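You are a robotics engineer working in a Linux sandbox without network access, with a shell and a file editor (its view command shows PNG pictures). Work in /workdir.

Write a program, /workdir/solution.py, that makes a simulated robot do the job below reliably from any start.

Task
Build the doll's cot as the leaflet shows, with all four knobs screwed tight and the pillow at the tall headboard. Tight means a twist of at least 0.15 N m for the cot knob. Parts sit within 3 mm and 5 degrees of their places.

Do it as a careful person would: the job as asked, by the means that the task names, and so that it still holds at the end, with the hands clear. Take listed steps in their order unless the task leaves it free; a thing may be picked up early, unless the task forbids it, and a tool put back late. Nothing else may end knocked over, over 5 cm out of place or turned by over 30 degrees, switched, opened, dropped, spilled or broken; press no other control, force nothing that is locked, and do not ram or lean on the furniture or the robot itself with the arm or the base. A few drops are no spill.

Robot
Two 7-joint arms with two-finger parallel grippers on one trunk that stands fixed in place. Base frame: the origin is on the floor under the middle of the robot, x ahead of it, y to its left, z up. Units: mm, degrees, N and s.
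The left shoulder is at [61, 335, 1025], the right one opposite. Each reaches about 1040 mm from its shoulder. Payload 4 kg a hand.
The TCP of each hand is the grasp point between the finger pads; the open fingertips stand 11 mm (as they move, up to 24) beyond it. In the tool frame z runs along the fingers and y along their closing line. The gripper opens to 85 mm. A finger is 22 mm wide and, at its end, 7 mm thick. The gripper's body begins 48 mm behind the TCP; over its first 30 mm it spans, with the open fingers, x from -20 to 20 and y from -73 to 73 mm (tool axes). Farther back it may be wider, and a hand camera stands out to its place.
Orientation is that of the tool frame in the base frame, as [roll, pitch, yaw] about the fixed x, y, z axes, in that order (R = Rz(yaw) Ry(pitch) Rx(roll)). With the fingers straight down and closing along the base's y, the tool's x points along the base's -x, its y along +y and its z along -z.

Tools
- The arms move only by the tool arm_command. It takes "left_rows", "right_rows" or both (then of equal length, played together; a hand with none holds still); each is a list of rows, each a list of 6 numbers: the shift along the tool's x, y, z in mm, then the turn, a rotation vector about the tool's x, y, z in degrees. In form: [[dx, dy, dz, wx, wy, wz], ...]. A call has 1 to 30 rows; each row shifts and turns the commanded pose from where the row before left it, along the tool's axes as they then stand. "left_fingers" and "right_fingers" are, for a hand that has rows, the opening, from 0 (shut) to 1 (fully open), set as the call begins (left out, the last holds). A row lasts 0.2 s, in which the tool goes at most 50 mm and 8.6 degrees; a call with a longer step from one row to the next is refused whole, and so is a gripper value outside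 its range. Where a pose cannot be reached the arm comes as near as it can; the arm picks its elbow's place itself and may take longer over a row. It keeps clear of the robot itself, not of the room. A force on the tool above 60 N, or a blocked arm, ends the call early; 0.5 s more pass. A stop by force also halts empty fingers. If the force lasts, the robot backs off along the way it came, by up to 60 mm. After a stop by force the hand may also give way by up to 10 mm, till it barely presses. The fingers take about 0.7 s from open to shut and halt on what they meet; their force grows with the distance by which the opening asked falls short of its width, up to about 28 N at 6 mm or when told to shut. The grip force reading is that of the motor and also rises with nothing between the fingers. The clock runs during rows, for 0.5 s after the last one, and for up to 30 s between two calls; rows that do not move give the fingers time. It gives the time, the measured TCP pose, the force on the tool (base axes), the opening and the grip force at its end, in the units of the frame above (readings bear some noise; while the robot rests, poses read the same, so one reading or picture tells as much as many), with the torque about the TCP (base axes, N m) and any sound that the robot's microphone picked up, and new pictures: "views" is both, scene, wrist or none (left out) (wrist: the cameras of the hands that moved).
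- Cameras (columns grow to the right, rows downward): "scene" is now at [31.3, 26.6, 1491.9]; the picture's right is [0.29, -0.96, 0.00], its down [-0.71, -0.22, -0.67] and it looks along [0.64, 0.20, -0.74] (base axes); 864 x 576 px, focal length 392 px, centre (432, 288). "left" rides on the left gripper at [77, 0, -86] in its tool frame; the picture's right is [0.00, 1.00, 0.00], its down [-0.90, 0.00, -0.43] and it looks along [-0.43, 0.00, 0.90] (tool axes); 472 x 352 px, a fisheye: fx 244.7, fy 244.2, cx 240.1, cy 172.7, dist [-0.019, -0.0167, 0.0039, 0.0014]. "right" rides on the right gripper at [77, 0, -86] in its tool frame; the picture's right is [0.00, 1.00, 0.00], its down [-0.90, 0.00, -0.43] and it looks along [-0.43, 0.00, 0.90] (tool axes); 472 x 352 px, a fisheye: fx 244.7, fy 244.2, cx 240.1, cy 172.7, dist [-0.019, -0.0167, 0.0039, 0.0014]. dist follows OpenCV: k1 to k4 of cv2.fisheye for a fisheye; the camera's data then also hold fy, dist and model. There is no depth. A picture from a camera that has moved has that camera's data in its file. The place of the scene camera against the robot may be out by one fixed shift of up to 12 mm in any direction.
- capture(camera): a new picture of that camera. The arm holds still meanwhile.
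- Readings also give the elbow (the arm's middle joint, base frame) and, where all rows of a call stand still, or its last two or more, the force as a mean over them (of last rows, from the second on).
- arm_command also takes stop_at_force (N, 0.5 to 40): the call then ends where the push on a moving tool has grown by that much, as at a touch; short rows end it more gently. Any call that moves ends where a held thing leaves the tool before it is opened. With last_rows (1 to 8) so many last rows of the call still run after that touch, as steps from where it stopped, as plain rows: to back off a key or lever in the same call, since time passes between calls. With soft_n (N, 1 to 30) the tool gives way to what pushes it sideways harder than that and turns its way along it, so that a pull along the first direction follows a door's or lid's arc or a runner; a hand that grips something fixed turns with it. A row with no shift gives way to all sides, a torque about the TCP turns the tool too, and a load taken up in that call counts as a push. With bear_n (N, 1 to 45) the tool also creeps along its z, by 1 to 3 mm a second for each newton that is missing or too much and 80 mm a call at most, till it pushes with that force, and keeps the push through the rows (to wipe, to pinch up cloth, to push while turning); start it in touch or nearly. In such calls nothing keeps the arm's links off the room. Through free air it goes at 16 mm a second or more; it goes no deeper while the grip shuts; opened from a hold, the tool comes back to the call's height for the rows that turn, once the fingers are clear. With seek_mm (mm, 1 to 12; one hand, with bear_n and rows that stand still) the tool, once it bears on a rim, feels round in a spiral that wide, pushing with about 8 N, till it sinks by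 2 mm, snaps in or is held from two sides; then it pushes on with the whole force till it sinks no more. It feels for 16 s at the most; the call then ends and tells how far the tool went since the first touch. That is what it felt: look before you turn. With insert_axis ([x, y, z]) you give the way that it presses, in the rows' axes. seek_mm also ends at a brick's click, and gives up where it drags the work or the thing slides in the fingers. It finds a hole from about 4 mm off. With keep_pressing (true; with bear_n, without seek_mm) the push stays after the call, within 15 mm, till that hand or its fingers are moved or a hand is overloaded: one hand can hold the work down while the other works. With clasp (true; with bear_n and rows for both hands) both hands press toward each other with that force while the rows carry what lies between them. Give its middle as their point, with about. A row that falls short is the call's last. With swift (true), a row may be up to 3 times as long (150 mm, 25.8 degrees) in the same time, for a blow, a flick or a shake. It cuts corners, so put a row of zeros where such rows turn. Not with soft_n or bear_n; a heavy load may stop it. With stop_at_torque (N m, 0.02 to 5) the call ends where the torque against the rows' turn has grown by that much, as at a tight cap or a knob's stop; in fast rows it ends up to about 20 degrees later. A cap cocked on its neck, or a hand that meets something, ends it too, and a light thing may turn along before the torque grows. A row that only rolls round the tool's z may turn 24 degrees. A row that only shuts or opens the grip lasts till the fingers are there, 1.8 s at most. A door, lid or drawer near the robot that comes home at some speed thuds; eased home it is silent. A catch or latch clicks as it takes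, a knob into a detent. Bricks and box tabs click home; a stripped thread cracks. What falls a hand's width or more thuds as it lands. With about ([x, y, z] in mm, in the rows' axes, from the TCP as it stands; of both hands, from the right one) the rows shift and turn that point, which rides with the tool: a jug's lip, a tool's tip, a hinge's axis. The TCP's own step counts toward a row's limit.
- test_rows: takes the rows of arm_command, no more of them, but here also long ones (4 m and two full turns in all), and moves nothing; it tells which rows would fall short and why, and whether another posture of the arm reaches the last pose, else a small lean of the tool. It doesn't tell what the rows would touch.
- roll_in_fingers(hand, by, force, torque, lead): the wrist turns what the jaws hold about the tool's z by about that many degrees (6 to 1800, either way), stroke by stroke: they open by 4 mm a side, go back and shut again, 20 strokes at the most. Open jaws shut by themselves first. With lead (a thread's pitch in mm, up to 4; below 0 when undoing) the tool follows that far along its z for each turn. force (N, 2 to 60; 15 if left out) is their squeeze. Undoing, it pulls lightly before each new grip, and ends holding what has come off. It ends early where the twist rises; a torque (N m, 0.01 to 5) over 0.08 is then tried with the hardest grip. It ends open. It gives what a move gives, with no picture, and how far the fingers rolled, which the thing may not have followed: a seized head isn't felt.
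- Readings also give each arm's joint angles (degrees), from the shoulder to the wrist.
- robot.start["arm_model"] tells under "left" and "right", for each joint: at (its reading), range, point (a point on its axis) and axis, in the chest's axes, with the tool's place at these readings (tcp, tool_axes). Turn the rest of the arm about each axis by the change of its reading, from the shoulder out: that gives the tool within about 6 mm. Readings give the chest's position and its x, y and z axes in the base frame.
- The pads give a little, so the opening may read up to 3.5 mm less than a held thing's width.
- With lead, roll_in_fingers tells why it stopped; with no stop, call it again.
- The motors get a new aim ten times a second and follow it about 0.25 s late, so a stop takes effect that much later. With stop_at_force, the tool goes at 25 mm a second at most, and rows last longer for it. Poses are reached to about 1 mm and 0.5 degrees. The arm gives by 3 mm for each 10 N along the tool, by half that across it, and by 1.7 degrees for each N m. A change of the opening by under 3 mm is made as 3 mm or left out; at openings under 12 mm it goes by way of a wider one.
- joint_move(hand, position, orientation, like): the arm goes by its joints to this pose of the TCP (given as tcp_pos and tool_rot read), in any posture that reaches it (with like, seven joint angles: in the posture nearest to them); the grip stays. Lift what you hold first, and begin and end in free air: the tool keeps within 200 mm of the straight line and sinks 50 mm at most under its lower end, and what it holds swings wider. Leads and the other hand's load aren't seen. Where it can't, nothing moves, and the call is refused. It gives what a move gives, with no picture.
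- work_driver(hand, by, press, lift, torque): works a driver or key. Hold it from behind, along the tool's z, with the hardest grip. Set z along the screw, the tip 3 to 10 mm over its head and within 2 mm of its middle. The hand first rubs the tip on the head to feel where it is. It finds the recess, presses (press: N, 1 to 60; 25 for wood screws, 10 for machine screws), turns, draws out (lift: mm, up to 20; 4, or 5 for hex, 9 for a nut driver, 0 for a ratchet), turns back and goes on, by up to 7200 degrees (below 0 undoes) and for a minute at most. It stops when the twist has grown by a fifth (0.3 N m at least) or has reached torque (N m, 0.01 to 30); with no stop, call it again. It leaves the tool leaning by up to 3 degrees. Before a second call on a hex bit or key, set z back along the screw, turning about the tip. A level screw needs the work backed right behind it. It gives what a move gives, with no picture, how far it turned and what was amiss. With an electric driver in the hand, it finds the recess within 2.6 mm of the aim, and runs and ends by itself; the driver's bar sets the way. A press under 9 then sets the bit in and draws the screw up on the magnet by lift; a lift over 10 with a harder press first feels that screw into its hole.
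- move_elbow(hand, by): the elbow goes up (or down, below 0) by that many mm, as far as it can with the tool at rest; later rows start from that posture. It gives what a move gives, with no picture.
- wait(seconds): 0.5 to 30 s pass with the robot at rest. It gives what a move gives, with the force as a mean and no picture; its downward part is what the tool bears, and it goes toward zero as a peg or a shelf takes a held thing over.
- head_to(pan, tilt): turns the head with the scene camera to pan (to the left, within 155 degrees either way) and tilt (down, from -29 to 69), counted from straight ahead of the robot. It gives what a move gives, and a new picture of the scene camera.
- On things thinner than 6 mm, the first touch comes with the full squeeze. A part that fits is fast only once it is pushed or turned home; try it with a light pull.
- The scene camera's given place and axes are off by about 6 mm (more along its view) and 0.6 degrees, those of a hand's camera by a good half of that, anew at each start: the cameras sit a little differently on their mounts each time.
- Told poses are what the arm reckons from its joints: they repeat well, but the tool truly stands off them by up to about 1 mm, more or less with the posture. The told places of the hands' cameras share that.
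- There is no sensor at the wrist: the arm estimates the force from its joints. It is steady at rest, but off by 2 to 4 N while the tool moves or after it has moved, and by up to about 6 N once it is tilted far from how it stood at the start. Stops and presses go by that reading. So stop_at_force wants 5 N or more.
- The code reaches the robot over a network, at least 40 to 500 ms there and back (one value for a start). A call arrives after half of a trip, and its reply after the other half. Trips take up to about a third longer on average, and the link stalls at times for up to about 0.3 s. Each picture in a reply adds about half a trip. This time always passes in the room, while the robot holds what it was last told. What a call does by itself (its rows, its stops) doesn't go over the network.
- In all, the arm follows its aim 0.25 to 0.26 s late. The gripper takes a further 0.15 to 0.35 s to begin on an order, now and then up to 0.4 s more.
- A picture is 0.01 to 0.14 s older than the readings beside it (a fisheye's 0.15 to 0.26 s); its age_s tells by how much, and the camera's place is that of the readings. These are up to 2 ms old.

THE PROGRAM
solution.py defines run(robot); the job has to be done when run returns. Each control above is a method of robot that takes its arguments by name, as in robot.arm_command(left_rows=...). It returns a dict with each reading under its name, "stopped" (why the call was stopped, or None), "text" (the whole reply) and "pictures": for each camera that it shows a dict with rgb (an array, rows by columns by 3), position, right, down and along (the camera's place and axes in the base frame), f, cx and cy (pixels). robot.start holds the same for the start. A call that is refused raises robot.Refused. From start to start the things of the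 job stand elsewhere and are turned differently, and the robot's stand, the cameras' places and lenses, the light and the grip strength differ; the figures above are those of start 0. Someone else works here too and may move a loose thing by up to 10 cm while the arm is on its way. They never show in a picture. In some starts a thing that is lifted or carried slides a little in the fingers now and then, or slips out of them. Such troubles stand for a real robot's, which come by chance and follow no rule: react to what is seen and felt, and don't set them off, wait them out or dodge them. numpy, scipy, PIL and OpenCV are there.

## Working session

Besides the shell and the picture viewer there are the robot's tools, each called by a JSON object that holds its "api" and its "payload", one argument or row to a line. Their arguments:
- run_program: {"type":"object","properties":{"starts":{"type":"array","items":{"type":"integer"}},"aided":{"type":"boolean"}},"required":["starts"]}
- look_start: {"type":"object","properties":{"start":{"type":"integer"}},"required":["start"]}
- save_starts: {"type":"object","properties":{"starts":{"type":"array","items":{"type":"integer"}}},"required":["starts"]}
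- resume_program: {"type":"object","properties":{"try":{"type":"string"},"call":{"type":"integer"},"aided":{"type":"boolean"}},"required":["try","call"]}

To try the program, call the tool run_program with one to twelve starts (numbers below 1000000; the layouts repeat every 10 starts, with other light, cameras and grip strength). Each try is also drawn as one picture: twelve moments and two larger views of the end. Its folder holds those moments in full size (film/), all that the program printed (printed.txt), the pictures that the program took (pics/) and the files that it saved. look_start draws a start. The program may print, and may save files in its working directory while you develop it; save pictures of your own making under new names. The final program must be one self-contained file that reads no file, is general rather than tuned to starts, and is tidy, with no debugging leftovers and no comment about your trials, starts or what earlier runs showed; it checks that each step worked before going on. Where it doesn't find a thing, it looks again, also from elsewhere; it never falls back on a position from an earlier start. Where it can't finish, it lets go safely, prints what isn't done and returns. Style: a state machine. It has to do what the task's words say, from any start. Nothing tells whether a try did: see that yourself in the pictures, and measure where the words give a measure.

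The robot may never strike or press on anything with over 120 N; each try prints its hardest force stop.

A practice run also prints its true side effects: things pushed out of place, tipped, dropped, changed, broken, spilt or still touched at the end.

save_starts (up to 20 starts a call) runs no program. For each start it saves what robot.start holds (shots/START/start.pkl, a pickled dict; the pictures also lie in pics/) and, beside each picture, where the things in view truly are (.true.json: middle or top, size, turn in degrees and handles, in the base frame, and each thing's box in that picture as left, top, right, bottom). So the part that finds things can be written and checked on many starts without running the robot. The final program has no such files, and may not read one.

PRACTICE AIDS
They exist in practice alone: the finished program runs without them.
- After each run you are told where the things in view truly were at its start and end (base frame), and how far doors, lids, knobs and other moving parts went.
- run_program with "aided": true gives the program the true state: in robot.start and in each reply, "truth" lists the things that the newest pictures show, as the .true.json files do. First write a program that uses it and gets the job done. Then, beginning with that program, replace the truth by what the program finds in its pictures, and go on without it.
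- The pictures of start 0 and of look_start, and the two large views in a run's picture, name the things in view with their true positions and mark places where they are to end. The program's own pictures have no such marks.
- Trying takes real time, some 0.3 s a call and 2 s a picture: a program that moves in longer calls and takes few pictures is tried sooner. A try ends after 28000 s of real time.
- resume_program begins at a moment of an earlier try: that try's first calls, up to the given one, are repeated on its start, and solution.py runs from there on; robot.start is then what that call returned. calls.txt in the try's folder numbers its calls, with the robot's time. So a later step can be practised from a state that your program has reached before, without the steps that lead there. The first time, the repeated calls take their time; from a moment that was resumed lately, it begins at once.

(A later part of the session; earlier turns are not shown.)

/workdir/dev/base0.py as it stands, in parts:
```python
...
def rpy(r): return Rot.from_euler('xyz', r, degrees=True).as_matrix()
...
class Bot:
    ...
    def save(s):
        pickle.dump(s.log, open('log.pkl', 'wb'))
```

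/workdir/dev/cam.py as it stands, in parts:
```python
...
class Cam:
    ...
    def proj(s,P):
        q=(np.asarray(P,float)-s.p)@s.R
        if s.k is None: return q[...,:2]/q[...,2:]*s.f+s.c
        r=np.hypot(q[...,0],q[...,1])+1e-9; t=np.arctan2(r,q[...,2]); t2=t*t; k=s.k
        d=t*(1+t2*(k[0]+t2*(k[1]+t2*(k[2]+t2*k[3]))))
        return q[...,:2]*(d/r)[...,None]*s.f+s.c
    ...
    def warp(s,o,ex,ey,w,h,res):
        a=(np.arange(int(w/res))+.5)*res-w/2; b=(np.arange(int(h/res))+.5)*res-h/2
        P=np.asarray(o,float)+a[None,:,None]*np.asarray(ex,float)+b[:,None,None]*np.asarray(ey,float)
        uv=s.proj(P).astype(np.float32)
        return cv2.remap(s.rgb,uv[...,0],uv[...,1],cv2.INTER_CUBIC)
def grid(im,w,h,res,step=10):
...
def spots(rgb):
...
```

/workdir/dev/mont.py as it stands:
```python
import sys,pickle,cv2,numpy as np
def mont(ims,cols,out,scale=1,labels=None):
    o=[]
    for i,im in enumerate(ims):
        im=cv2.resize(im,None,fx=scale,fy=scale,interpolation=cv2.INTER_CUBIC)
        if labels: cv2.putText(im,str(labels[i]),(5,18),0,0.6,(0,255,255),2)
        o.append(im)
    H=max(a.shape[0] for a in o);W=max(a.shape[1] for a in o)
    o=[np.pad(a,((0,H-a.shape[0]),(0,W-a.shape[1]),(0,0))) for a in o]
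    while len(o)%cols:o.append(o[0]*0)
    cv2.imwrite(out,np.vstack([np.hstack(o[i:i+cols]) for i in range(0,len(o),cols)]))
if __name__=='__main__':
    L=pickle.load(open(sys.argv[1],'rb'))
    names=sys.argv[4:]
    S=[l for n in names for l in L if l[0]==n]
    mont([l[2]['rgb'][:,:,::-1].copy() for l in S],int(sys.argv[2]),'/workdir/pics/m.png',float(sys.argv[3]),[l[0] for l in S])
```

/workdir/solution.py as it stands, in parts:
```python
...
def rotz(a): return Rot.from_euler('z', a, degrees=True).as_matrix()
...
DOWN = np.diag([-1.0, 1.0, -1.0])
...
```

```bash
cd /workdir; head -c 3000 $(ls -d runs/* | tail -1)/printed.txt
```

```text
right to [ 400. -250. 1000.] err [-1.6  8.8  1.8] [-0.01 -0.3  -2.8 ] F [0.4, 0.2, 1.2] op 85.2 t 4.6 
left to [600. 300. 920.] err [ 0.  -0.5 -0.3] [-0.1  0.  -0.3] F [2.6, 1.2, 1.8] op 85.2 t 7.8 
moved 7.8 [600.0, 299.5, 919.7] [180.0, 0.1, 89.7] [2.6, 1.2, 1.8] [3.2, 37.3, 0.3, 77.2, -0.4, 65.5, -92.5] 85.2
zero 8.8 [599.6, 299.6, 919.8] [179.9, 0.2, 89.9] [1.8, 1.5, 1.1] [3.1, 37.2, 0.3, 77.4, -0.4, 65.3, -92.6] 85.2
zero 9.7 [599.6, 299.6, 919.7] [179.9, 0.2, 89.9] [1.8, 1.5, 1.1] [3.1, 37.2, 0.3, 77.4, -0.4, 65.4, -92.6] 85.2
x.3 10.7 [599.6, 299.6, 919.7] [179.9, 0.2, 89.9] [1.8, 1.6, 1.1] [3.1, 37.2, 0.3, 77.4, -0.4, 65.4, -92.6] 85.2
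x.3 11.7 [599.4, 300.8, 919.8] [179.9, 0.2, 89.9] [1.6, 1.0, 1.7] [3.0, 37.1, 0.3, 77.5, -0.4, 65.3, -92.5] 85.2
x.3 12.6 [599.4, 300.7, 919.9] [179.9, 0.2, 89.9] [1.9, 1.1, 1.7] [3.1, 37.1, 0.3, 77.5, -0.4, 65.3, -92.5] 85.2
x.3 13.6 [599.4, 300.7, 919.8] [-180.0, 0.2, 89.9] [1.6, 0.9, 1.7] [3.1, 37.1, 0.3, 77.5, -0.4, 65.3, -92.5] 85.2
x80 14.7 [599.8, 381.4, 920.1] [-180.0, 0.2, 89.9] [1.8, -0.7, -0.7] [-6.0, 37.4, -0.5, 76.9, 0.0, 65.7, -84.3] 85.2
x-80 15.9 [599.4, 301.7, 920.1] [-180.0, -0.2, 90.0] [2.6, 1.5, 0.6] [3.0, 37.1, 0.1, 77.4, 0.2, 65.4, -93.0] 85.2
x80z 17.5 [599.8, 381.4, 920.1] [180.0, 0.0, 89.9] [1.6, 0.4, 1.0] [-5.2, 37.4, 0.8, 76.9, -0.5, 65.7, -83.9] 85.2
x-80z 19.0 [599.5, 301.4, 920.3] [180.0, 0.0, 89.9] [1.7, -0.2, -0.4] [2.5, 37.1, -0.6, 77.4, 0.4, 65.4, -93.1] 85.2
{'stopped': None, 'text': 'left hand would fall short: row 1 (row 1: joint 6, 7 at its end (1 is at the shoulder); short by 1.0 mm and 38.0 degrees; another posture of the arm reaches the last pose)', 'left hand would fall short': 'row 1 (row 1: joint 6, 7 at its end (1 is at the shoulder); short by 1.0 mm and 38.0 degrees; another posture of the arm reaches the last pose)', 'truth': [{'name': 'cot base', 'centre': [735.0, 249.0, 764.0], 'size': [268.0, 156.0, 48.0], 'yaw': -91.0, 'tilt': 0, 'foot_top_z': [740.0, 788.0]}, {'name': 'cot headboard', 'centre': [775.0, 521.0, 748.0], 'size': [16.0, 148.0, 137.0], 'yaw': -176.0, 'tilt': 90, 'foot_top_z': [740.0, 756.0]}, {'name': 'cot footboard', 'centre': [764.0, -11.0, 748.0], 'size': [16.0, 148.0, 120.0], 'yaw': 153.0, 'tilt': 90, 'foot_top_z': [740.0, 756.0]}, {'name': 'cot spindle', 'centre': [580.0, 565.0, 798.0], 'size': [12.0, 12.0, 103.0], 'yaw': -90.0, 'tilt': 0, 'foot_top_z': [747.0, 850.0]}, {'name': 'cot spindle', 'centre':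 [580.0, 525.0, 798.0], 'size': [12.0, 12.0, 103.0], 'yaw': -90.0, 'tilt': 0, 'foot_top_z': [747.0, 850.0]}, {'name': 'cot spindle', 'centre': [580.0, 485.0, 798.0], 'size': [12.0, 12.0, 103.0], 'yaw': -90.0, 'tilt': 0, 'foot_top_z': [747.0, 850.0]}, {'name': 'cot spindle', 'centre': [580.0, 445.0, 798.0], 'size': [12.0, 12.0, 103.0], 'yaw': -90.0, 'tilt': 0, 'foot_top_z': [747.0, 850.0]}, {'name': 'cot spindle', 'centre': [620.0, 565.0, 798.0], 'size': [12.0, 12.0, 103.0], 'yaw': -90.0, 'tilt': 0, 'foot_top_z': [747.0, 850.0]}, {'name': 'cot
```

```bash
cd /workdir; cat > dev/t1.py <<'EOF'
import sys; sys.path.insert(0,'dev')
from cam import *
from base0 import rpy
np.set_printoptions(precision=2,suppress=True,linewidth=150)
L={l[0]:l for l in pickle.load(open('runs/003_start1/log.pkl','rb'))}
names=[n for n in L if n[0] in 'c']
for n in names[:4]:
    l=L[n]; R=rpy(l[3]['left_tool_rot']); C=Cam(l[2]); print(R.T@(C.p-l[3]['left_tcp_pos']), (R.T@C.R).ravel().round(4).tolist())
def fr(c,yaw):
    a=np.radians(yaw); return np.array(c,float),np.array([np.cos(a),np.sin(a),0]),np.array([-np.sin(a),np.cos(a),0])
pts=[]
c,ex,ey=fr([735,249,772],-91)
for sy in(-1,1):
    for x in(-122,-72,-24,24,72,122): pts.append(c+ex*x+ey*sy*66)
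for c,yw in(([575,248,755],-91),([616,248,755],-93)):
    c,ex,ey=fr(c,yw)
    for x in(-122,-72,-24,24,72,122): pts.append(c+ex*x)
pts=np.array(pts); corr=np.zeros(6)
S={n:spots(L[n][2]['rgb']) for n in names}
for tol in(12,4,2.5):
    obs=[]
    for n in names:
        uv=Cam(L[n][2],corr).proj(pts)
        for i,u in enumerate(uv):
            if len(S[n])==0: continue
            d=np.hypot(*(S[n][:,:2]-u).T); j=d.argmin()
            if d[j]<tol and S[n][j,2]>7: obs.append((n,i,S[n][j,:2]))
    p0=pts.copy()
    def res(x):
        C={n:Cam(L[n][2],x[:6]) for n in names}; P=x[6:].reshape(-1,3)
        return np.r_[np.concatenate([C[n].proj(P[i])-u for n,i,u in obs]),(P-p0).ravel()*.01,x[:3]*.05,x[3:6]*.5]
    r=least_squares(res,np.r_[corr,pts.ravel()],loss='soft_l1',f_scale=.5)
    corr=r.x[:6]; pts=r.x[6:].reshape(-1,3)
    print(len(obs),corr,np.median(np.abs(r.fun[:2*len(obs)])))
cnt=np.bincount([o[1] for o in obs],minlength=24)
for k,(c,yw) in enumerate((([735,249,0],-91),([735,249,0],-91),([575,248,0],-91),([616,248,0],-93))):
    c,ex,ey=fr(c,yw)
    print(cnt[6*k:6*k+6]); print(np.array([[(pts[i]-c)@ex,(pts[i]-c)@ey,pts[i][2]] for i in range(6*k,6*k+6)]).T)
for n in names:
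    e=np.array([Cam(L[n][2],corr).proj(pts[i])-u for m,i,u in obs if m==n])
    if len(e): print(n,len(e),e.mean(0),e.std(0))
np.save('dev/corr1.npy',corr)
from mont import mont
ims=[]
for n,o in (('s0',[580,485,800]),('s0',[580,525,800]),('s1',[580,445,800]),('s3',[620,485,800])):
    C=Cam(L[n][2],corr); d=np.array(o)-C.p; ex=np.cross(d,[0,0,1]); ex/=np.linalg.norm(ex)
    ims.append(grid(C.warp(o,ex,[0,0,-1],50,130,.15),50,130,.15,5))
mont(ims,4,'pics/m1.png')
mont([L[n][2]['rgb'][:,:,::-1].copy() for n in ('c3','s0','f2','f0')],2,'pics/m.png',1.4)
EOF
python3 dev/t1.py
```

```text
[ 76.46  -0.35 -86.23] [0.0011, -0.9028, -0.4301, 1.0, 0.0011, 0.0002, 0.0003, -0.4301, 0.9028]
[ 76.1   -0.43 -86.3 ] [0.0008, -0.9033, -0.429, 1.0, 0.0009, 0.0001, 0.0003, -0.429, 0.9033]
[ 75.95   0.43 -86.17] [0.0016, -0.9029, -0.4299, 1.0, 0.0022, -0.0009, 0.0017, -0.4299, 0.9029]
[ 76.25   0.35 -86.33] [0.0013, -0.9025, -0.4307, 1.0, 0.0013, 0.0002, 0.0004, -0.4307, 0.9025]
281 [-0.51  0.82 -9.33 -0.06  0.17  0.27] 0.10257428644273148
280 [-0.51  0.8  -9.32 -0.07  0.17  0.27] 0.10090450666316997
279 [-0.5   0.79 -9.3  -0.07  0.17  0.27] 0.09957508522627734
[12 14 14 13 13 12]
[[-121.21  -71.26  -23.31   24.61   72.6   122.57]
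 [ -66.41  -66.13  -65.99  -65.83  -65.64  -65.56]
 [ 772.83  772.84  772.74  772.75  772.72  772.56]]
[10 12 11 11 11  9]
[[-121.73  -71.74  -23.86   24.15   72.15  122.12]
 [  65.38   65.25   65.41   65.5    65.62   66.32]
 [ 772.78  772.65  772.41  772.56  772.4   772.55]]
[ 9 12 13 13  9  7]
[[-121.03  -71.08  -23.19   24.75   72.7   122.7 ]
 [  -1.     -0.79   -0.52   -0.33   -0.15    0.07]
 [ 755.77  755.61  755.76  755.67  755.54  755.54]]
[12 13 14 12 11 12]
[[-121.89  -72.01  -24.07   23.89   71.87  121.84]
 [   0.63    0.32    0.05   -0.23   -0.53   -0.8 ]
 [ 755.85  755.65  755.7   755.54  755.56  755.51]]
c0 22 [-0.09 -0.  ] [0.21 0.2 ]
c1 22 [0.24 0.17] [0.18 0.21]
c2 22 [ 0.02 -0.01] [0.24 0.48]
c3 22 [-0.01  0.  ] [0.1  0.07]
c4 22 [0.23 0.08] [0.12 0.15]
c5 23 [-0.11 -0.05] [0.17 0.08]
c6 17 [-0.04  0.06] [0.14 0.11]
c7 18 [-0.02  0.03] [0.07 0.1 ]
c8 21 [-0.   -0.07] [0.11 0.21]
c9 19 [-0.06 -0.04] [0.19 0.18]
c10 14 [ 0.05 -0.02] [0.08 0.12]
c11 23 [-0.13 -0.04] [0.38 0.19]
c12 15 [-0.12 -0.08] [0.11 0.05]
c13 19 [-0.03 -0.16] [0.09 0.17]
```

View /workdir/pics/m1.png

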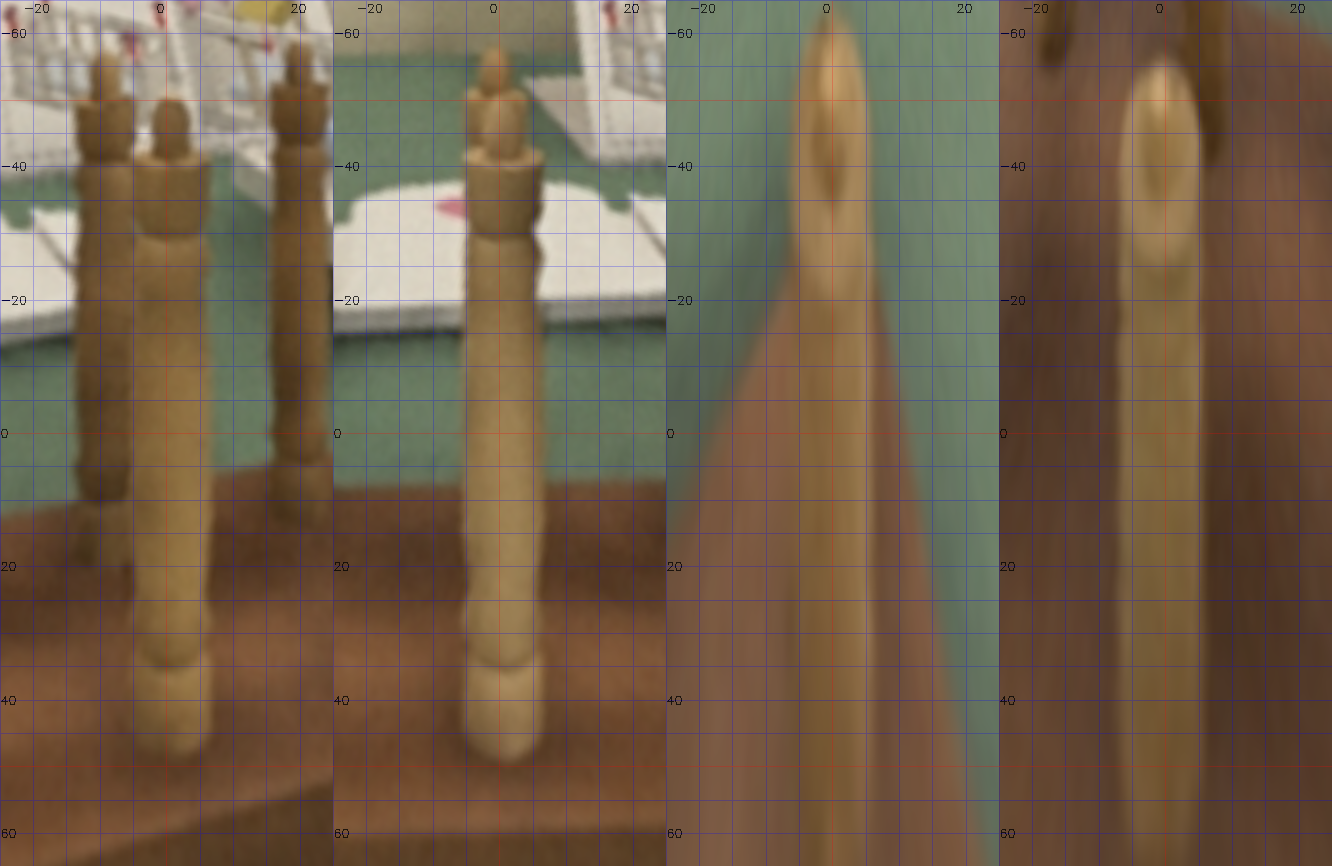

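View /workdir/pics/m.png

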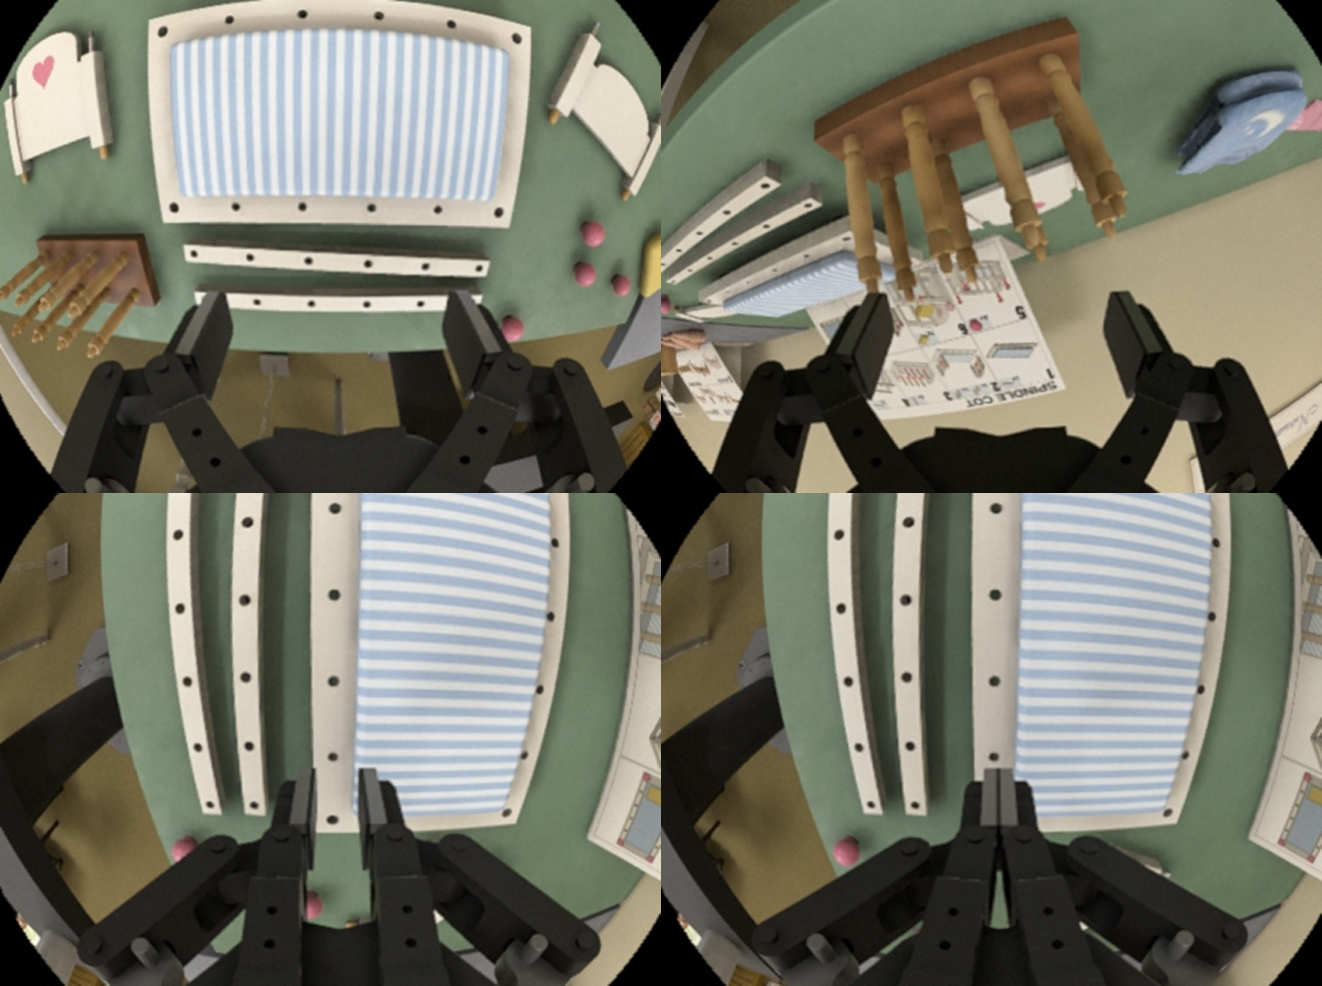

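```bash
cd /workdir; cat > dev/t3.py <<'EOF'
exec(open('dev/t1.py').read().split("cnt=np.bincount")[0])
T=[]
for n in L:
    l=L[n]; R=rpy(l[3]['left_tool_rot']); C=Cam(l[2]); T.append(np.r_[R.T@(C.p-l[3]['left_tcp_pos']),Rot.from_matrix(R.T@C.R).as_rotvec(degrees=True)])
T=np.array(T); print(T.mean(0),T.std(0)); print(T[:,:3].T)
m=T.mean(0)
for n in names:
    l=L[n]; R=rpy(l[3]['left_tool_rot']); Q=R@Rot.from_rotvec(m[3:],degrees=True).as_matrix()
    l[2].update(position=R@m[:3]+l[3]['left_tcp_pos'],right=Q[:,0],down=Q[:,1],along=Q[:,2])
r=least_squares(res,np.r_[corr,pts.ravel()],loss='soft_l1',f_scale=.5)
print(r.x[:6],np.median(np.abs(r.fun[:2*len(obs)])))
print(L['c0'][2]['position'],pickle.load(open('runs/003_start1/log.pkl','rb'))[0][2]['right'])
EOF
python3 dev/t3.py
```

```text
[ 76.46  -0.35 -86.23] [0.0011, -0.9028, -0.4301, 1.0, 0.0011, 0.0002, 0.0003, -0.4301, 0.9028]
[ 76.1   -0.43 -86.3 ] [0.0008, -0.9033, -0.429, 1.0, 0.0009, 0.0001, 0.0003, -0.429, 0.9033]
[ 75.95   0.43 -86.17] [0.0016, -0.9029, -0.4299, 1.0, 0.0022, -0.0009, 0.0017, -0.4299, 0.9029]
[ 76.25   0.35 -86.33] [0.0013, -0.9025, -0.4307, 1.0, 0.0013, 0.0002, 0.0004, -0.4307, 0.9025]
281 [-0.51  0.82 -9.33 -0.06  0.17  0.27] 0.10257428644273148
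280 [-0.51  0.8  -9.32 -0.07  0.17  0.27] 0.10090450666316997
279 [-0.5   0.79 -9.3  -0.07  0.17  0.27] 0.09957508522627734
[ 76.18   0.07 -86.14 -19.96 -19.98  88.34] [0.41 0.4  0.18 0.04 0.06 0.03]
[[ 76.46  76.1   75.95  76.25  76.53  77.05  77.    76.45  76.15  76.05  76.31  76.78  75.96  75.7   75.7   75.7   75.7   75.8   75.65  76.2   76.3 ]
 [ -0.35  -0.43   0.43   0.35   0.15   0.58   0.32   0.37   0.47   0.37   0.46   0.39   0.36  -0.38  -0.38  -0.38  -0.38  -0.56  -0.37  -0.11   0.57]
 [-86.23 -86.3  -86.17 -86.33 -85.93 -86.17 -86.24 -85.93 -86.23 -86.63 -86.06 -85.88 -86.13 -86.07 -85.97 -86.07 -85.97 -86.13 -86.33 -85.94 -86.2 ]]
[-0.55  0.12 -8.77 -0.07  0.18  0.32] 0.09682237962613272
[616.79 303.8  986.2 ] [ 0.71  0.71 -0.  ]
```

```bash
cd /workdir; cat > dev/t4.py <<'EOF'
import sys; sys.path.insert(0,'dev')
from cam import *
from mont import mont
ims=[]
for s in (2,3,5,18):
    d=pickle.load(open(f'shots/{s}/start.pkl','rb'))
    C=Cam(d['pictures']['scene'])
    ims.append(grid(C.warp([800,400,740],[0,-1,0],[-1,0,0],1400,800,1.6),1400,800,1.6,100))
mont(ims,2,'pics/m.png')
EOF
python3 dev/t4.py
```

```text
(no output)
```

View /workdir/pics/m.png

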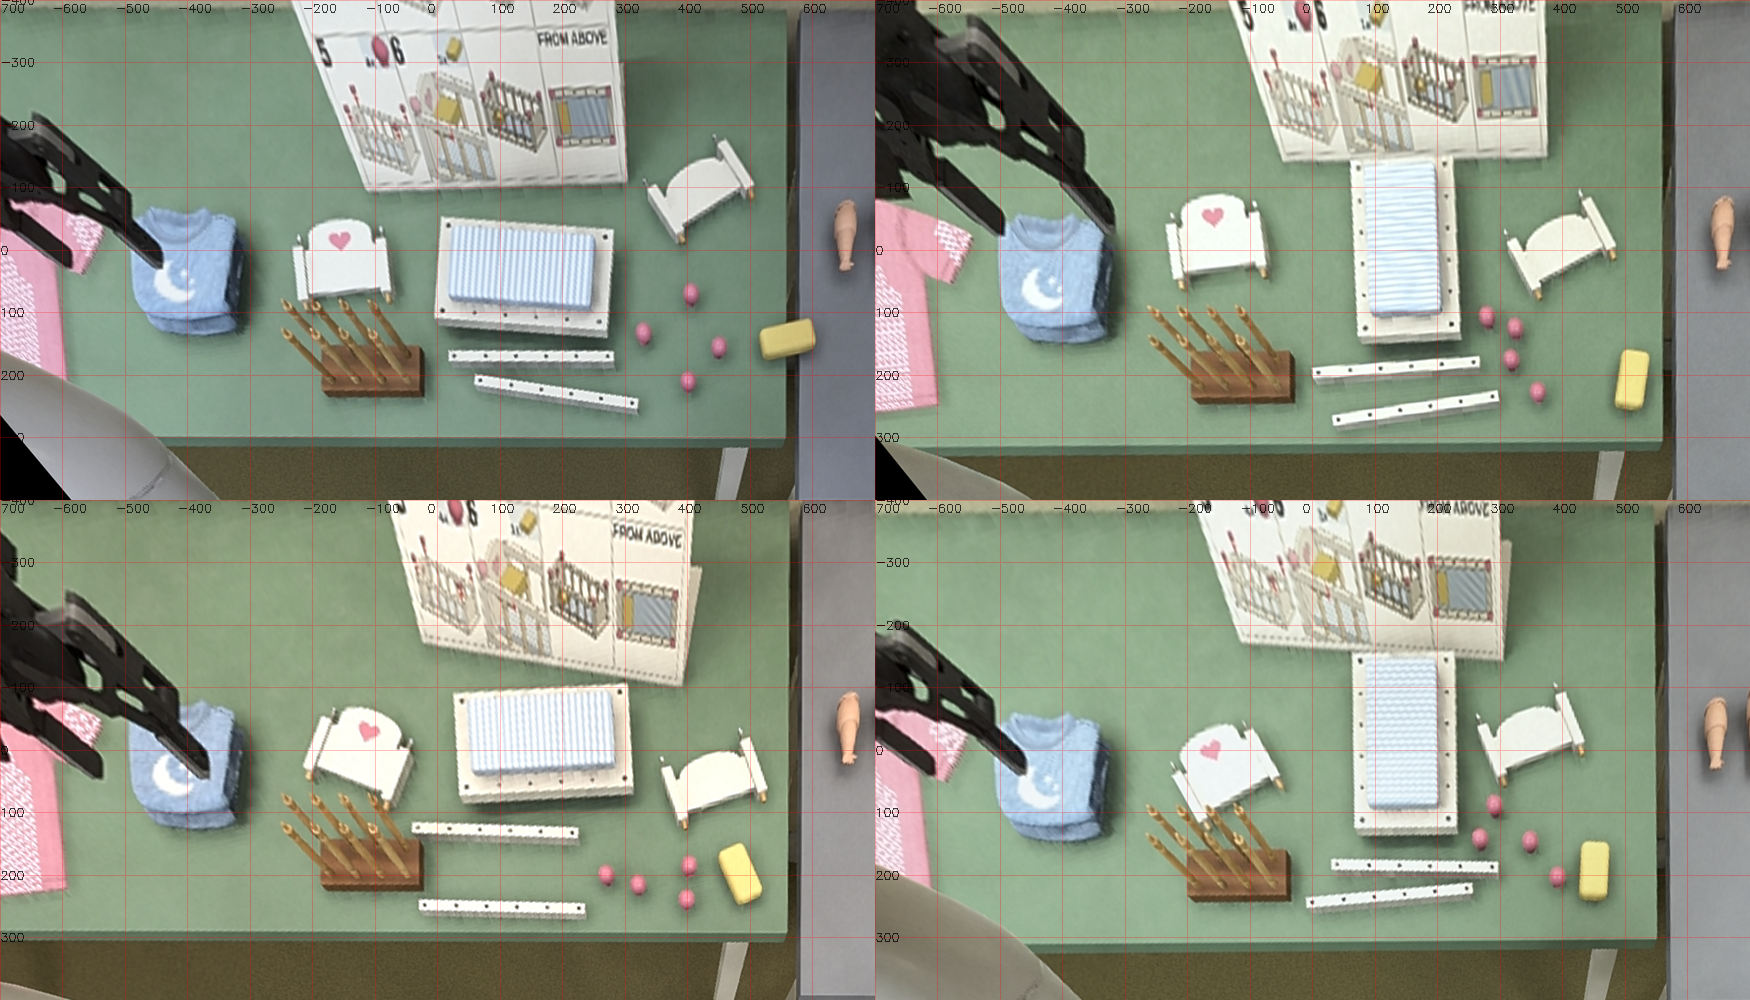

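```bash
mkdir -p /workdir/src; cd /workdir
cat > dev/lib.py <<'EOF'
import pickle
import cv2
import numpy as np
from scipy.optimize import least_squares
from scipy.spatial.transform import Rotation
np.set_printoptions(precision=2, suppress=True, linewidth=170)

def unit(v):
    v = np.asarray(v, float)
    return v / np.linalg.norm(v, axis=-1, keepdims=True)

def frame(p=(0, 0, 0), R=np.eye(3)):
    T = np.eye(4); T[:3, :3], T[:3, 3] = R, p
    return T
def shift(x=0.0, y=0.0, z=0.0): return frame((x, y, z))
def turn(x=0.0, y=0.0, z=0.0): return frame(R=Rotation.from_rotvec([x, y, z], degrees=True).as_matrix())
def twist(v): return shift(*v[:3]) @ turn(*v[3:6])
def untwist(T): return np.r_[T[:3, 3], Rotation.from_matrix(T[:3, :3]).as_rotvec(degrees=True)]
def flat(x, y, z, yaw): return shift(x, y, z) @ turn(z=yaw)
def inv(T): return frame(-T[:3, :3].T @ T[:3, 3], T[:3, :3].T)
def place(T, pts): return np.asarray(pts, float) @ T[:3, :3].T + T[:3, 3]
def wrap(a, period=360.0): return (a + period / 2) % period - period / 2
def heading(v): return np.degrees(np.arctan2(v[1], v[0]))
def down(p, yaw): return flat(*p, yaw) @ turn(x=180)     # tool x (camera side) heads along yaw
def aimed(p, z, x):
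    z = unit(z); y = unit(np.cross(z, x))
    return frame(p, np.c_[np.cross(y, z), y, z])
STILL = [[0.0] * 6]
MOUNT = frame((76.2, 0, -86.1), np.array([[0, -0.9028, -0.43], [1, 0, 0], [0, -0.43, 0.9028]]))

class Arm:
    def __init__(s, bot, side):
        s.bot, s.side = bot, side
        s.shoulder = np.array([60., 330 if side == 'left' else -330, 1025])
        s.corr = np.zeros(6)
    def read(s, k): return s.bot.last[s.side + '_' + k]
    @property
    def pose(s): return frame(s.read('tcp_pos'), Rotation.from_euler('xyz', s.read('tool_rot'), degrees=True).as_matrix())
    @property
    def force(s): return np.array(s.read('force'), float)
    def posture(s, T):
        w = T[:3, 3] - 309.3 * T[:3, 2] - s.shoulder
        d = np.linalg.norm(w); e = w / d; dd = np.clip(d, 240, 734)
        up = unit(np.array([0, 0, 1.]) - e * e[2])
        a = (420.8 ** 2 - 314.4 ** 2 + dd * dd) / (2 * dd)
        fore = unit(e * (dd - a) - up * np.sqrt(420.8 ** 2 - a * a))
        n = np.cross(fore, T[:3, 2])
        return d, np.degrees(np.arctan2(np.linalg.norm(n), fore @ T[:3, 2])), np.degrees(np.arctan2(-n @ T[:3, 0], -n @ T[:3, 1]))
    def rows(s, rows, fingers=None, **kw):
        rows = [[float(v) for v in r] for r in rows]
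        while rows:
            a = {s.side + '_rows': rows[:30]}
            if fingers is not None: a[s.side + '_fingers'] = float(np.clip(fingers / 85, 0, 1))
            r = s.bot.call('arm_command', **a, **kw); rows = rows[30:]
            if r['stopped']: break
        return r
    def path(s, T, step=48, rate=8.4):
        A = s.pose
        ax = np.cross(A[:3, 2], T[:3, 2]); ang = np.degrees(np.arctan2(np.linalg.norm(ax), A[:3, 2] @ T[:3, 2]))
        swing = ax / (np.linalg.norm(ax) + 1e-12) * ang
        roll = untwist(inv(turn(*swing) @ A) @ T)[5]
        def at(k, roll):
            P = turn(*swing * k) @ frame(R=A[:3, :3]) @ turn(z=roll * k); P[:3, 3] = A[:3, 3] + k * (T[:3, 3] - A[:3, 3]); return P
        j7 = s.read('joint angles')[6]
        if abs(roll) > 15 or np.linalg.norm(T[:3, 3] - A[:3, 3]) > 150:
            j = np.unwrap([j7] + [s.posture(at(k, roll))[2] for k in np.linspace(0, 1, 12)], period=360)[-1]
            if abs(j) > 185: roll -= 360 * np.sign(j)
        n = int(np.ceil(max(np.linalg.norm(T[:3, 3] - A[:3, 3]) / step, np.hypot(ang, roll) / rate, 1e-3)))
        P = [at(k, roll) for k in np.linspace(0, 1, n + 1)]
        return [untwist(inv(a) @ b) for a, b in zip(P, P[1:])]
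    def move(s, T, fingers=None, step=48, rest=0, tag='', **kw):
        r = s.rows(s.path(T, step) + STILL * rest, fingers, **kw)
        e = untwist(inv(T) @ s.pose)
        if tag or r['stopped'] or np.abs(e).max() > 2: s.show(f'{tag} err {e}')
        return r
    def fine(s, T, tol=0.35):
        for i in range(4):
            e = inv(s.pose) @ T
            if np.linalg.norm(e[:3, 3]) < tol and np.abs(untwist(e)[3:]).max() < .25: break
            s.move(T, rest=1)
    def nudge(s, d, step=48, **kw): return s.move(shift(*d) @ s.pose, step=step, **kw)
    def grip(s, w): return s.rows(STILL, w)
    def show(s, tag):
        r = s.bot.last
        print(f"[{s.bot.n} {r['t']}] {s.side[0]} {tag} p{s.pose[:3,3]} F{s.force} T{s.read('torque')} op {s.read('opening')} g {s.read('grasp_force')} {r['stopped'] or ''}")
    def shot(s, name): return s.bot.shot(s.side, name)

class Bot:
    def __init__(s, robot):
        s.r, s.last, s.log, s.n = robot, robot.start, [], 0
        s.left, s.right = Arm(s, 'left'), Arm(s, 'right')
    def call(s, name, **kw):
        s.n += 1
        r = getattr(s.r, name)(**kw)
        if 't' in r: s.last = r
        return r
    def shot(s, cam, name):
        r = s.call('capture', camera=cam); pic = r['pictures'][cam]
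        s.truth = r.get('truth')
        s.log.append((name, cam, pic, {k: v for k, v in s.last.items() if k != 'pictures'}, r.get('truth')))
        s.save()
        return pic
    def tell(s, *names):
        for t in s.truth or []:
            if any(n in t['name'] for n in names): print('   truth', t['name'], t['centre'], t['yaw'], t['tilt'])
    def extra(s, r): print('   ', {k: v for k, v in r.items() if not k.startswith(('left_', 'right_', 'chest', 'head', 'text', 'truth', 'pictures'))})
    def save(s): pickle.dump(s.log, open('log.pkl', 'wb'))
EOF
cat dev/lib.py > solution.py; cat >> solution.py <<'EOF'

def run(robot):
    b = Bot(robot); L = b.left
    B = flat(735, 249, 772, -91)
    holes = place(B, [[-23.3, -66.0, 0], [24.6, -65.83, 0]])
    print(holes, L.posture(L.pose), L.read('joint angles'))
    L.move(down([620, 445, 890], 90), 30, tag='above'); L.fine(down([620, 445, 890], 90)); L.shot('above')
    L.move(down([620, 445, 838], 90), step=20, tag='at'); L.fine(down([620, 445, 838], 90)); L.shot('at')
    L.grip(0); L.show('gripped'); L.shot('gripped')
    for i in range(4):
        L.nudge([0, 0, 2.5], rest=2, tag='pull')
    L.nudge([0, 0, 60], tag='up'); L.shot('held'); b.tell('spindle')
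    h = holes[0]
    for k, off in enumerate(([0, 3], [0, 2], [1.5, 0], [0, 1], [0, 0])):
        T = down(h + [off[0], off[1], 91 + 5], 90)
        L.move(shift(z=10) @ T); L.move(T); L.fine(T); L.show(f'hover {off} {T[:3,3]}')
        if k in (0, 4): L.shot('hover%d' % k)
        r = L.nudge([0, 0, -17], step=2, stop_at_force=8, tag='down'); b.extra(r)
        L.rows(STILL * 3); L.show('rest')
        if k == 4: break
        L.nudge([0, 0, 20], step=5)
    L.shot('in')
    for f in (8, 15):
        r = L.nudge([0, 0, -10], step=2, stop_at_force=f, tag='push'); b.extra(r)
    L.shot('in2')
    L.nudge([0, 0, 3], tag='relax'); L.grip(30); L.nudge([0, 0, 50]); L.shot('done'); b.tell('spindle')
EOF
```

```text
(no output)
```

{"api": "run_program", "payload": {
  "starts": [1],
  "aided": true
}}

```text
start 1: the program ran to its end; ended at 90 s after 73 calls; force stops 0; side effects: none; picture: runs/004_start1/film.png
truly, at the start (base frame, mm): cot base middle [735.0, 249.0, 764.0], turned -91.0 degrees; cot headboard middle [775.0, 521.0, 748.0], turned -176.0 degrees; cot footboard middle [764.0, -11.0, 748.0], turned 153.0 degrees; cot spindle middle [580.0, 565.0, 798.0], turned -90.0 degrees; cot spindle middle [580.0, 525.0, 798.0], turned -90.0 degrees; cot spindle middle [580.0, 485.0, 798.0], turned -90.0 degrees; cot spindle middle [580.0, 445.0, 798.0], turned -90.0 degrees; cot spindle middle [620.0, 565.0, 798.0], turned -90.0 degrees; cot spindle middle [620.0, 525.0, 798.0], turned -90.0 degrees; cot spindle middle [620.0, 485.0, 798.0], turned -90.0 degrees; cot spindle middle [620.0, 445.0, 798.0], turned -90.0 degrees; cot rail middle [575.0, 248.0, 747.0], turned -91.0 degrees; cot rail middle [616.0, 248.0, 747.0], turned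 -93.0 degrees; cot pillow middle [601.0, -153.0, 751.0], turned 114.0 degrees; cot knob middle [598.0, -7.0, 754.0], turned -113.0 degrees; cot knob middle [535.0, 69.0, 754.0], turned -106.0 degrees
truly, at the end (base frame, mm): cot base middle [735.0, 249.0, 764.0], turned -91.0 degrees; cot headboard middle [775.0, 521.0, 748.0], turned -176.0 degrees; cot footboard middle [764.0, -11.0, 748.0], turned 153.0 degrees; cot spindle middle [580.0, 565.0, 798.0], turned -90.0 degrees; cot spindle middle [580.0, 525.0, 798.0], turned -90.0 degrees; cot spindle middle [580.0, 485.0, 798.0], turned -90.0 degrees; cot spindle middle [580.0, 445.0, 798.0], turned -90.0 degrees; cot spindle middle [620.0, 565.0, 798.0], turned -90.0 degrees; cot spindle middle [620.0, 525.0, 798.0], turned -90.0 degrees; cot spindle middle [620.0, 485.0, 798.0], turned -90.0 degrees; cot spindle middle [669.0, 273.0, 814.0], turned -105.0 degrees; cot rail middle [575.0, 248.0, 747.0], turned -91.0 degrees; cot rail middle [616.0, 248.0, 747.0], turned -93.0 degrees; cot pillow middle [601.0, -153.0, 751.0], turned 114.0 degrees; cot knob middle [598.0, -7.0, 754.0], turned -113.0 degrees; cot knob middle [535.0, 69.0, 754.0], turned -106.0 degrees
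  0.3  -3.5   0.    0.    0.  ] p[669.6 274.2 854.4] F[0.  1.7 5.9] T[-0.17, 0.34, 0.11] op 11.5 g 23.0 
    {'stopped': None, 't': 67.5, "left joints allow a turn about the tool's z of": [300.0, -100.0]}
[55 68.9] l rest p[669.6 274.2 854.4] F[0.  1.7 5.8] T[-0.16, 0.33, 0.11] op 11.5 g 23.1 
[56 70.4] l  err [ 0.2 -0.5  3.3  0.   0.   0. ] p[669.1 274.4 871.1] F[1.8 1.2 1.1] T[-0.26, 0.34, -0.13] op 11.5 g 22.6 
[62 77.0] l hover [0, 0] [669.42 273.45 868.  ] p[669.6 273.9 867.6] F[0.9 1.4 1.8] T[-0.18, 0.08, 0.05] op 11.5 g 22.7 
[64 79.9] l down err [-0.03  0.08 -3.8   0.    0.    0.  ] p[669.7 273.9 854.4] F[-0.6  2.2  7.5] T[-0.06, 0.42, 0.13] op 11.5 g 22.6 
    {'stopped': None, 't': 79.9, "left joints allow a turn about the tool's z of": [300.0, -100.0]}
[65 81.2] l rest p[669.7 273.9 854.4] F[-0.5  2.2  7.4] T[-0.05, 0.42, 0.14] op 11.5 g 22.9 
[67 83.2] l push err [ -0.09   0.07 -10.     0.1   -0.     0.  ] p[669.8 273.9 854.4] F[1.4 2.2 1.9] T[-0.15, 0.39, 0.23] op 11.5 g 23.2 stopped in row 5 (left hand): the force on the tool changed by as much as was asked; the commanded pose now lies on the row's line, as far along as the tool got
    {'stopped': "stopped in row 5 (left hand): the force on the tool changed by as much as was asked; the commanded pose now lies on the row's line, as far along as the tool got", 't': 83.2, "left joints allow a turn about the tool's z of": [300.0, -100.0], 'stopped in row 5 (left hand)': "the force on the tool changed by as much as was asked; the commanded pose now lies on the row's line, as far along as the tool got"}
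[68 85.0] l push err [ -0.19  -0.15 -10.    -0.3    0.     0.  ] p[669.7 273.8 854.4] F[-1.3  3.9 15.7] T[-0.17, 0.57, 0.25] op 11.5 g 23.0 
    {'stopped': None, 't': 85.0, "left joints allow a turn about the tool's z of": [300.0, -100.0]}
[70 86.3] l relax err [0.03 0.   3.   0.   0.   0.  ] p[669.7 273.8 854.4] F[ 0.1  3.7 11.3] T[-0.16, 0.48, 0.24] op 11.5 g 22.8 
[72 89.3] l  err [ 0.16 -0.19  7.   -0.1   0.1  -0.  ] p[669.3 273.8 897.3] F[ 1.9 -0.1  2.2] T[-0.05, 0.33, -0.08] op 29.5 g 0.1 
   truth cot spindle [580.0, 565.0, 798.0] -90.0 0
   truth cot spindle [580.0, 525.0, 798.0] -90.0 0
   truth cot spindle [580.0, 485.0, 798.0] -90.0 0
   truth cot spindle [580.0, 445.0, 798.0] -90.0 0
   truth cot spindle [620.0, 565.0, 798.0] -90.0 0
   truth cot spindle [620.0, 525.0, 798.0] -90.0 0
   truth cot spindle [620.0, 485.0, 798.0] -90.0 0
   truth cot spindle [669.0, 273.0, 814.0] -105.0 0
```

```bash
cd /workdir; R=$(ls -d runs/* | tail -1); grep -v truth $R/printed.txt | head -24; python3 dev/mont.py $R/log.pkl 3 1.2 above at gripped hover4 in2 done
```

```text
[[669.42 273.45 772.  ]
 [668.75 225.55 772.  ]] (np.float64(547.4612863025111), np.float64(82.73687776161711), np.float64(-164.1504392442537)) [0.8, 12.5, 21.7, 85.4, -4.6, 83.0, -159.0]
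[1 2.9] l above err [-0.3  0.5  0.2  0.1 -0.2  0.2] p[620.5 444.7 889.8] F[2.7 1.2 1.4] T[-0.26, 0.39, 0.01] op 30.5 g 0.0 
[7 9.3] l at err [ 0.4 -0.7  0.1 -0.2  0.  -0. ] p[619.3 445.4 837.9] F[1.4 0.7 0.1] T[-0.03, 0.26, 0.0] op 30.5 g 0.0 
[12 14.7] l gripped p[620.1 445.  839. ] F[0.8 2.4 0.4] T[-0.36, 0.11, 0.03] op 12.0 g 22.9 
[14 16.4] l pull err [-0.1 -0.2  0.4  0.   0.   0. ] p[619.9 444.9 841.1] F[ 1.5  2.5 -0.3] T[-0.37, 0.38, -0.01] op 12.0 g 22.5 
[15 17.8] l pull err [0.1 0.2 0.3 0.  0.  0. ] p[620.1 445.  843.3] F[2.  2.2 0. ] T[-0.42, 0.56, 0.0] op 12.0 g 23.1 
[16 19.1] l pull err [-0.  -0.1  0.2  0.   0.   0. ] p[620.  445.  845.6] F[2.3 1.7 0. ] T[-0.33, 0.49, -0.14] op 12.0 g 23.0 
[17 20.5] l pull err [ 0.2 -0.1 -0.7  0.   0.   0. ] p[619.9 445.2 848.8] F[ 1.9  1.1 -0.8] T[-0.24, 0.25, -0.18] op 12.0 g 22.5 
[18 21.6] l up err [-0.01 -0.5   0.9   0.1  -0.   -0.  ] p[619.4 445.2 907.9] F[ 1.8  1.2 -2.3] T[-0.01, 0.43, -0.1] op 12.0 g 22.8 
[25 29.1] l hover [0, 3] [669.42 276.45 868.  ] p[669.6 276.5 868.3] F[1.4 0.3 1.1] T[0.1, 0.22, 0.14] op 11.5 g 23.0 
[27 32.1] l down err [-0.22  0.49 -3.4   0.    0.    0.  ] p[670.1 276.3 854.7] F[1.8 0.7 7.9] T[-0.18, 0.66, 0.1] op 11.5 g 23.1 
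    {'stopped': None, 't': 32.1, "left joints allow a turn about the tool's z of": [300.0, -100.0]}
[28 33.4] l rest p[670.2 276.3 854.7] F[1.9 0.9 7.7] T[-0.23, 0.65, 0.1] op 11.5 g 22.6 
[29 35.0] l  err [ 0.62 -0.49  3.3   0.    0.    0.  ] p[669.7 276.9 871.4] F[1.6 0.7 0.7] T[-0.07, 0.26, 0.04] op 11.5 g 22.8 
[35 41.5] l hover [0, 2] [669.42 275.45 868.  ] p[669.2 275.4 868.5] F[ 1.8  1.2 -0.3] T[-0.12, 0.3, -0.09] op 11.5 g 23.2 
[36 44.0] l down err [-0.42  0.49 -3.    0.1   0.1  -0.  ] p[669.7 275.  854.5] F[0.  2.2 6.8] T[-0.09, 0.31, 0.01] op 11.5 g 23.1 
    {'stopped': None, 't': 44.0, "left joints allow a turn about the tool's z of": [300.0, -100.0]}
[37 45.3] l rest p[669.7 274.9 854.5] F[0.1 2.2 6.9] T[-0.07, 0.31, 0.02] op 11.5 g 22.5 
[38 46.9] l  err [-0.39  0.41  2.6  -0.1  -0.1   0.  ] p[670.1 274.5 871.9] F[-0.3  0.5  1. ] T[0.0, -0.16, 0.03] op 11.5 g 23.2 
[44 53.3] l hover [1.5, 0] [670.92 273.45 868.  ] p[670.2 272.6 868.4] F[1.4 0.8 0.2] T[-0.1, 0.4, 0.07] op 11.5 g 22.9 
[45 55.4] l down err [  0.12   0.   -12.1    0.     0.     0.  ] p[670.2 272.7 863.5] F[2.8 1.6 1.3] T[-0.07, 0.49, 0.33] op 11.5 g 22.2 stopped in row 7 (left hand): the force on the tool changed by as much as was asked; the commanded pose now lies on the row's line, as far along as the tool got
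    {'stopped': "stopped in row 7 (left hand): the force on the tool changed by as much as was asked; the commanded pose now lies on the row's line, as far along as the tool got", 't': 55.4, "left joints allow a turn about the tool's z of": [300.0, -100.0], 'stopped in row 7 (left hand)': "the force on the tool changed by as much as was asked; the commanded pose now lies on the row's line, as far along as the tool got"}
[46 56.8] l rest p[670.4 272.7 863.5] F[2.9 1.6 1.2] T[-0.07, 0.48, 0.33] op 11.5 g 23.1 
```

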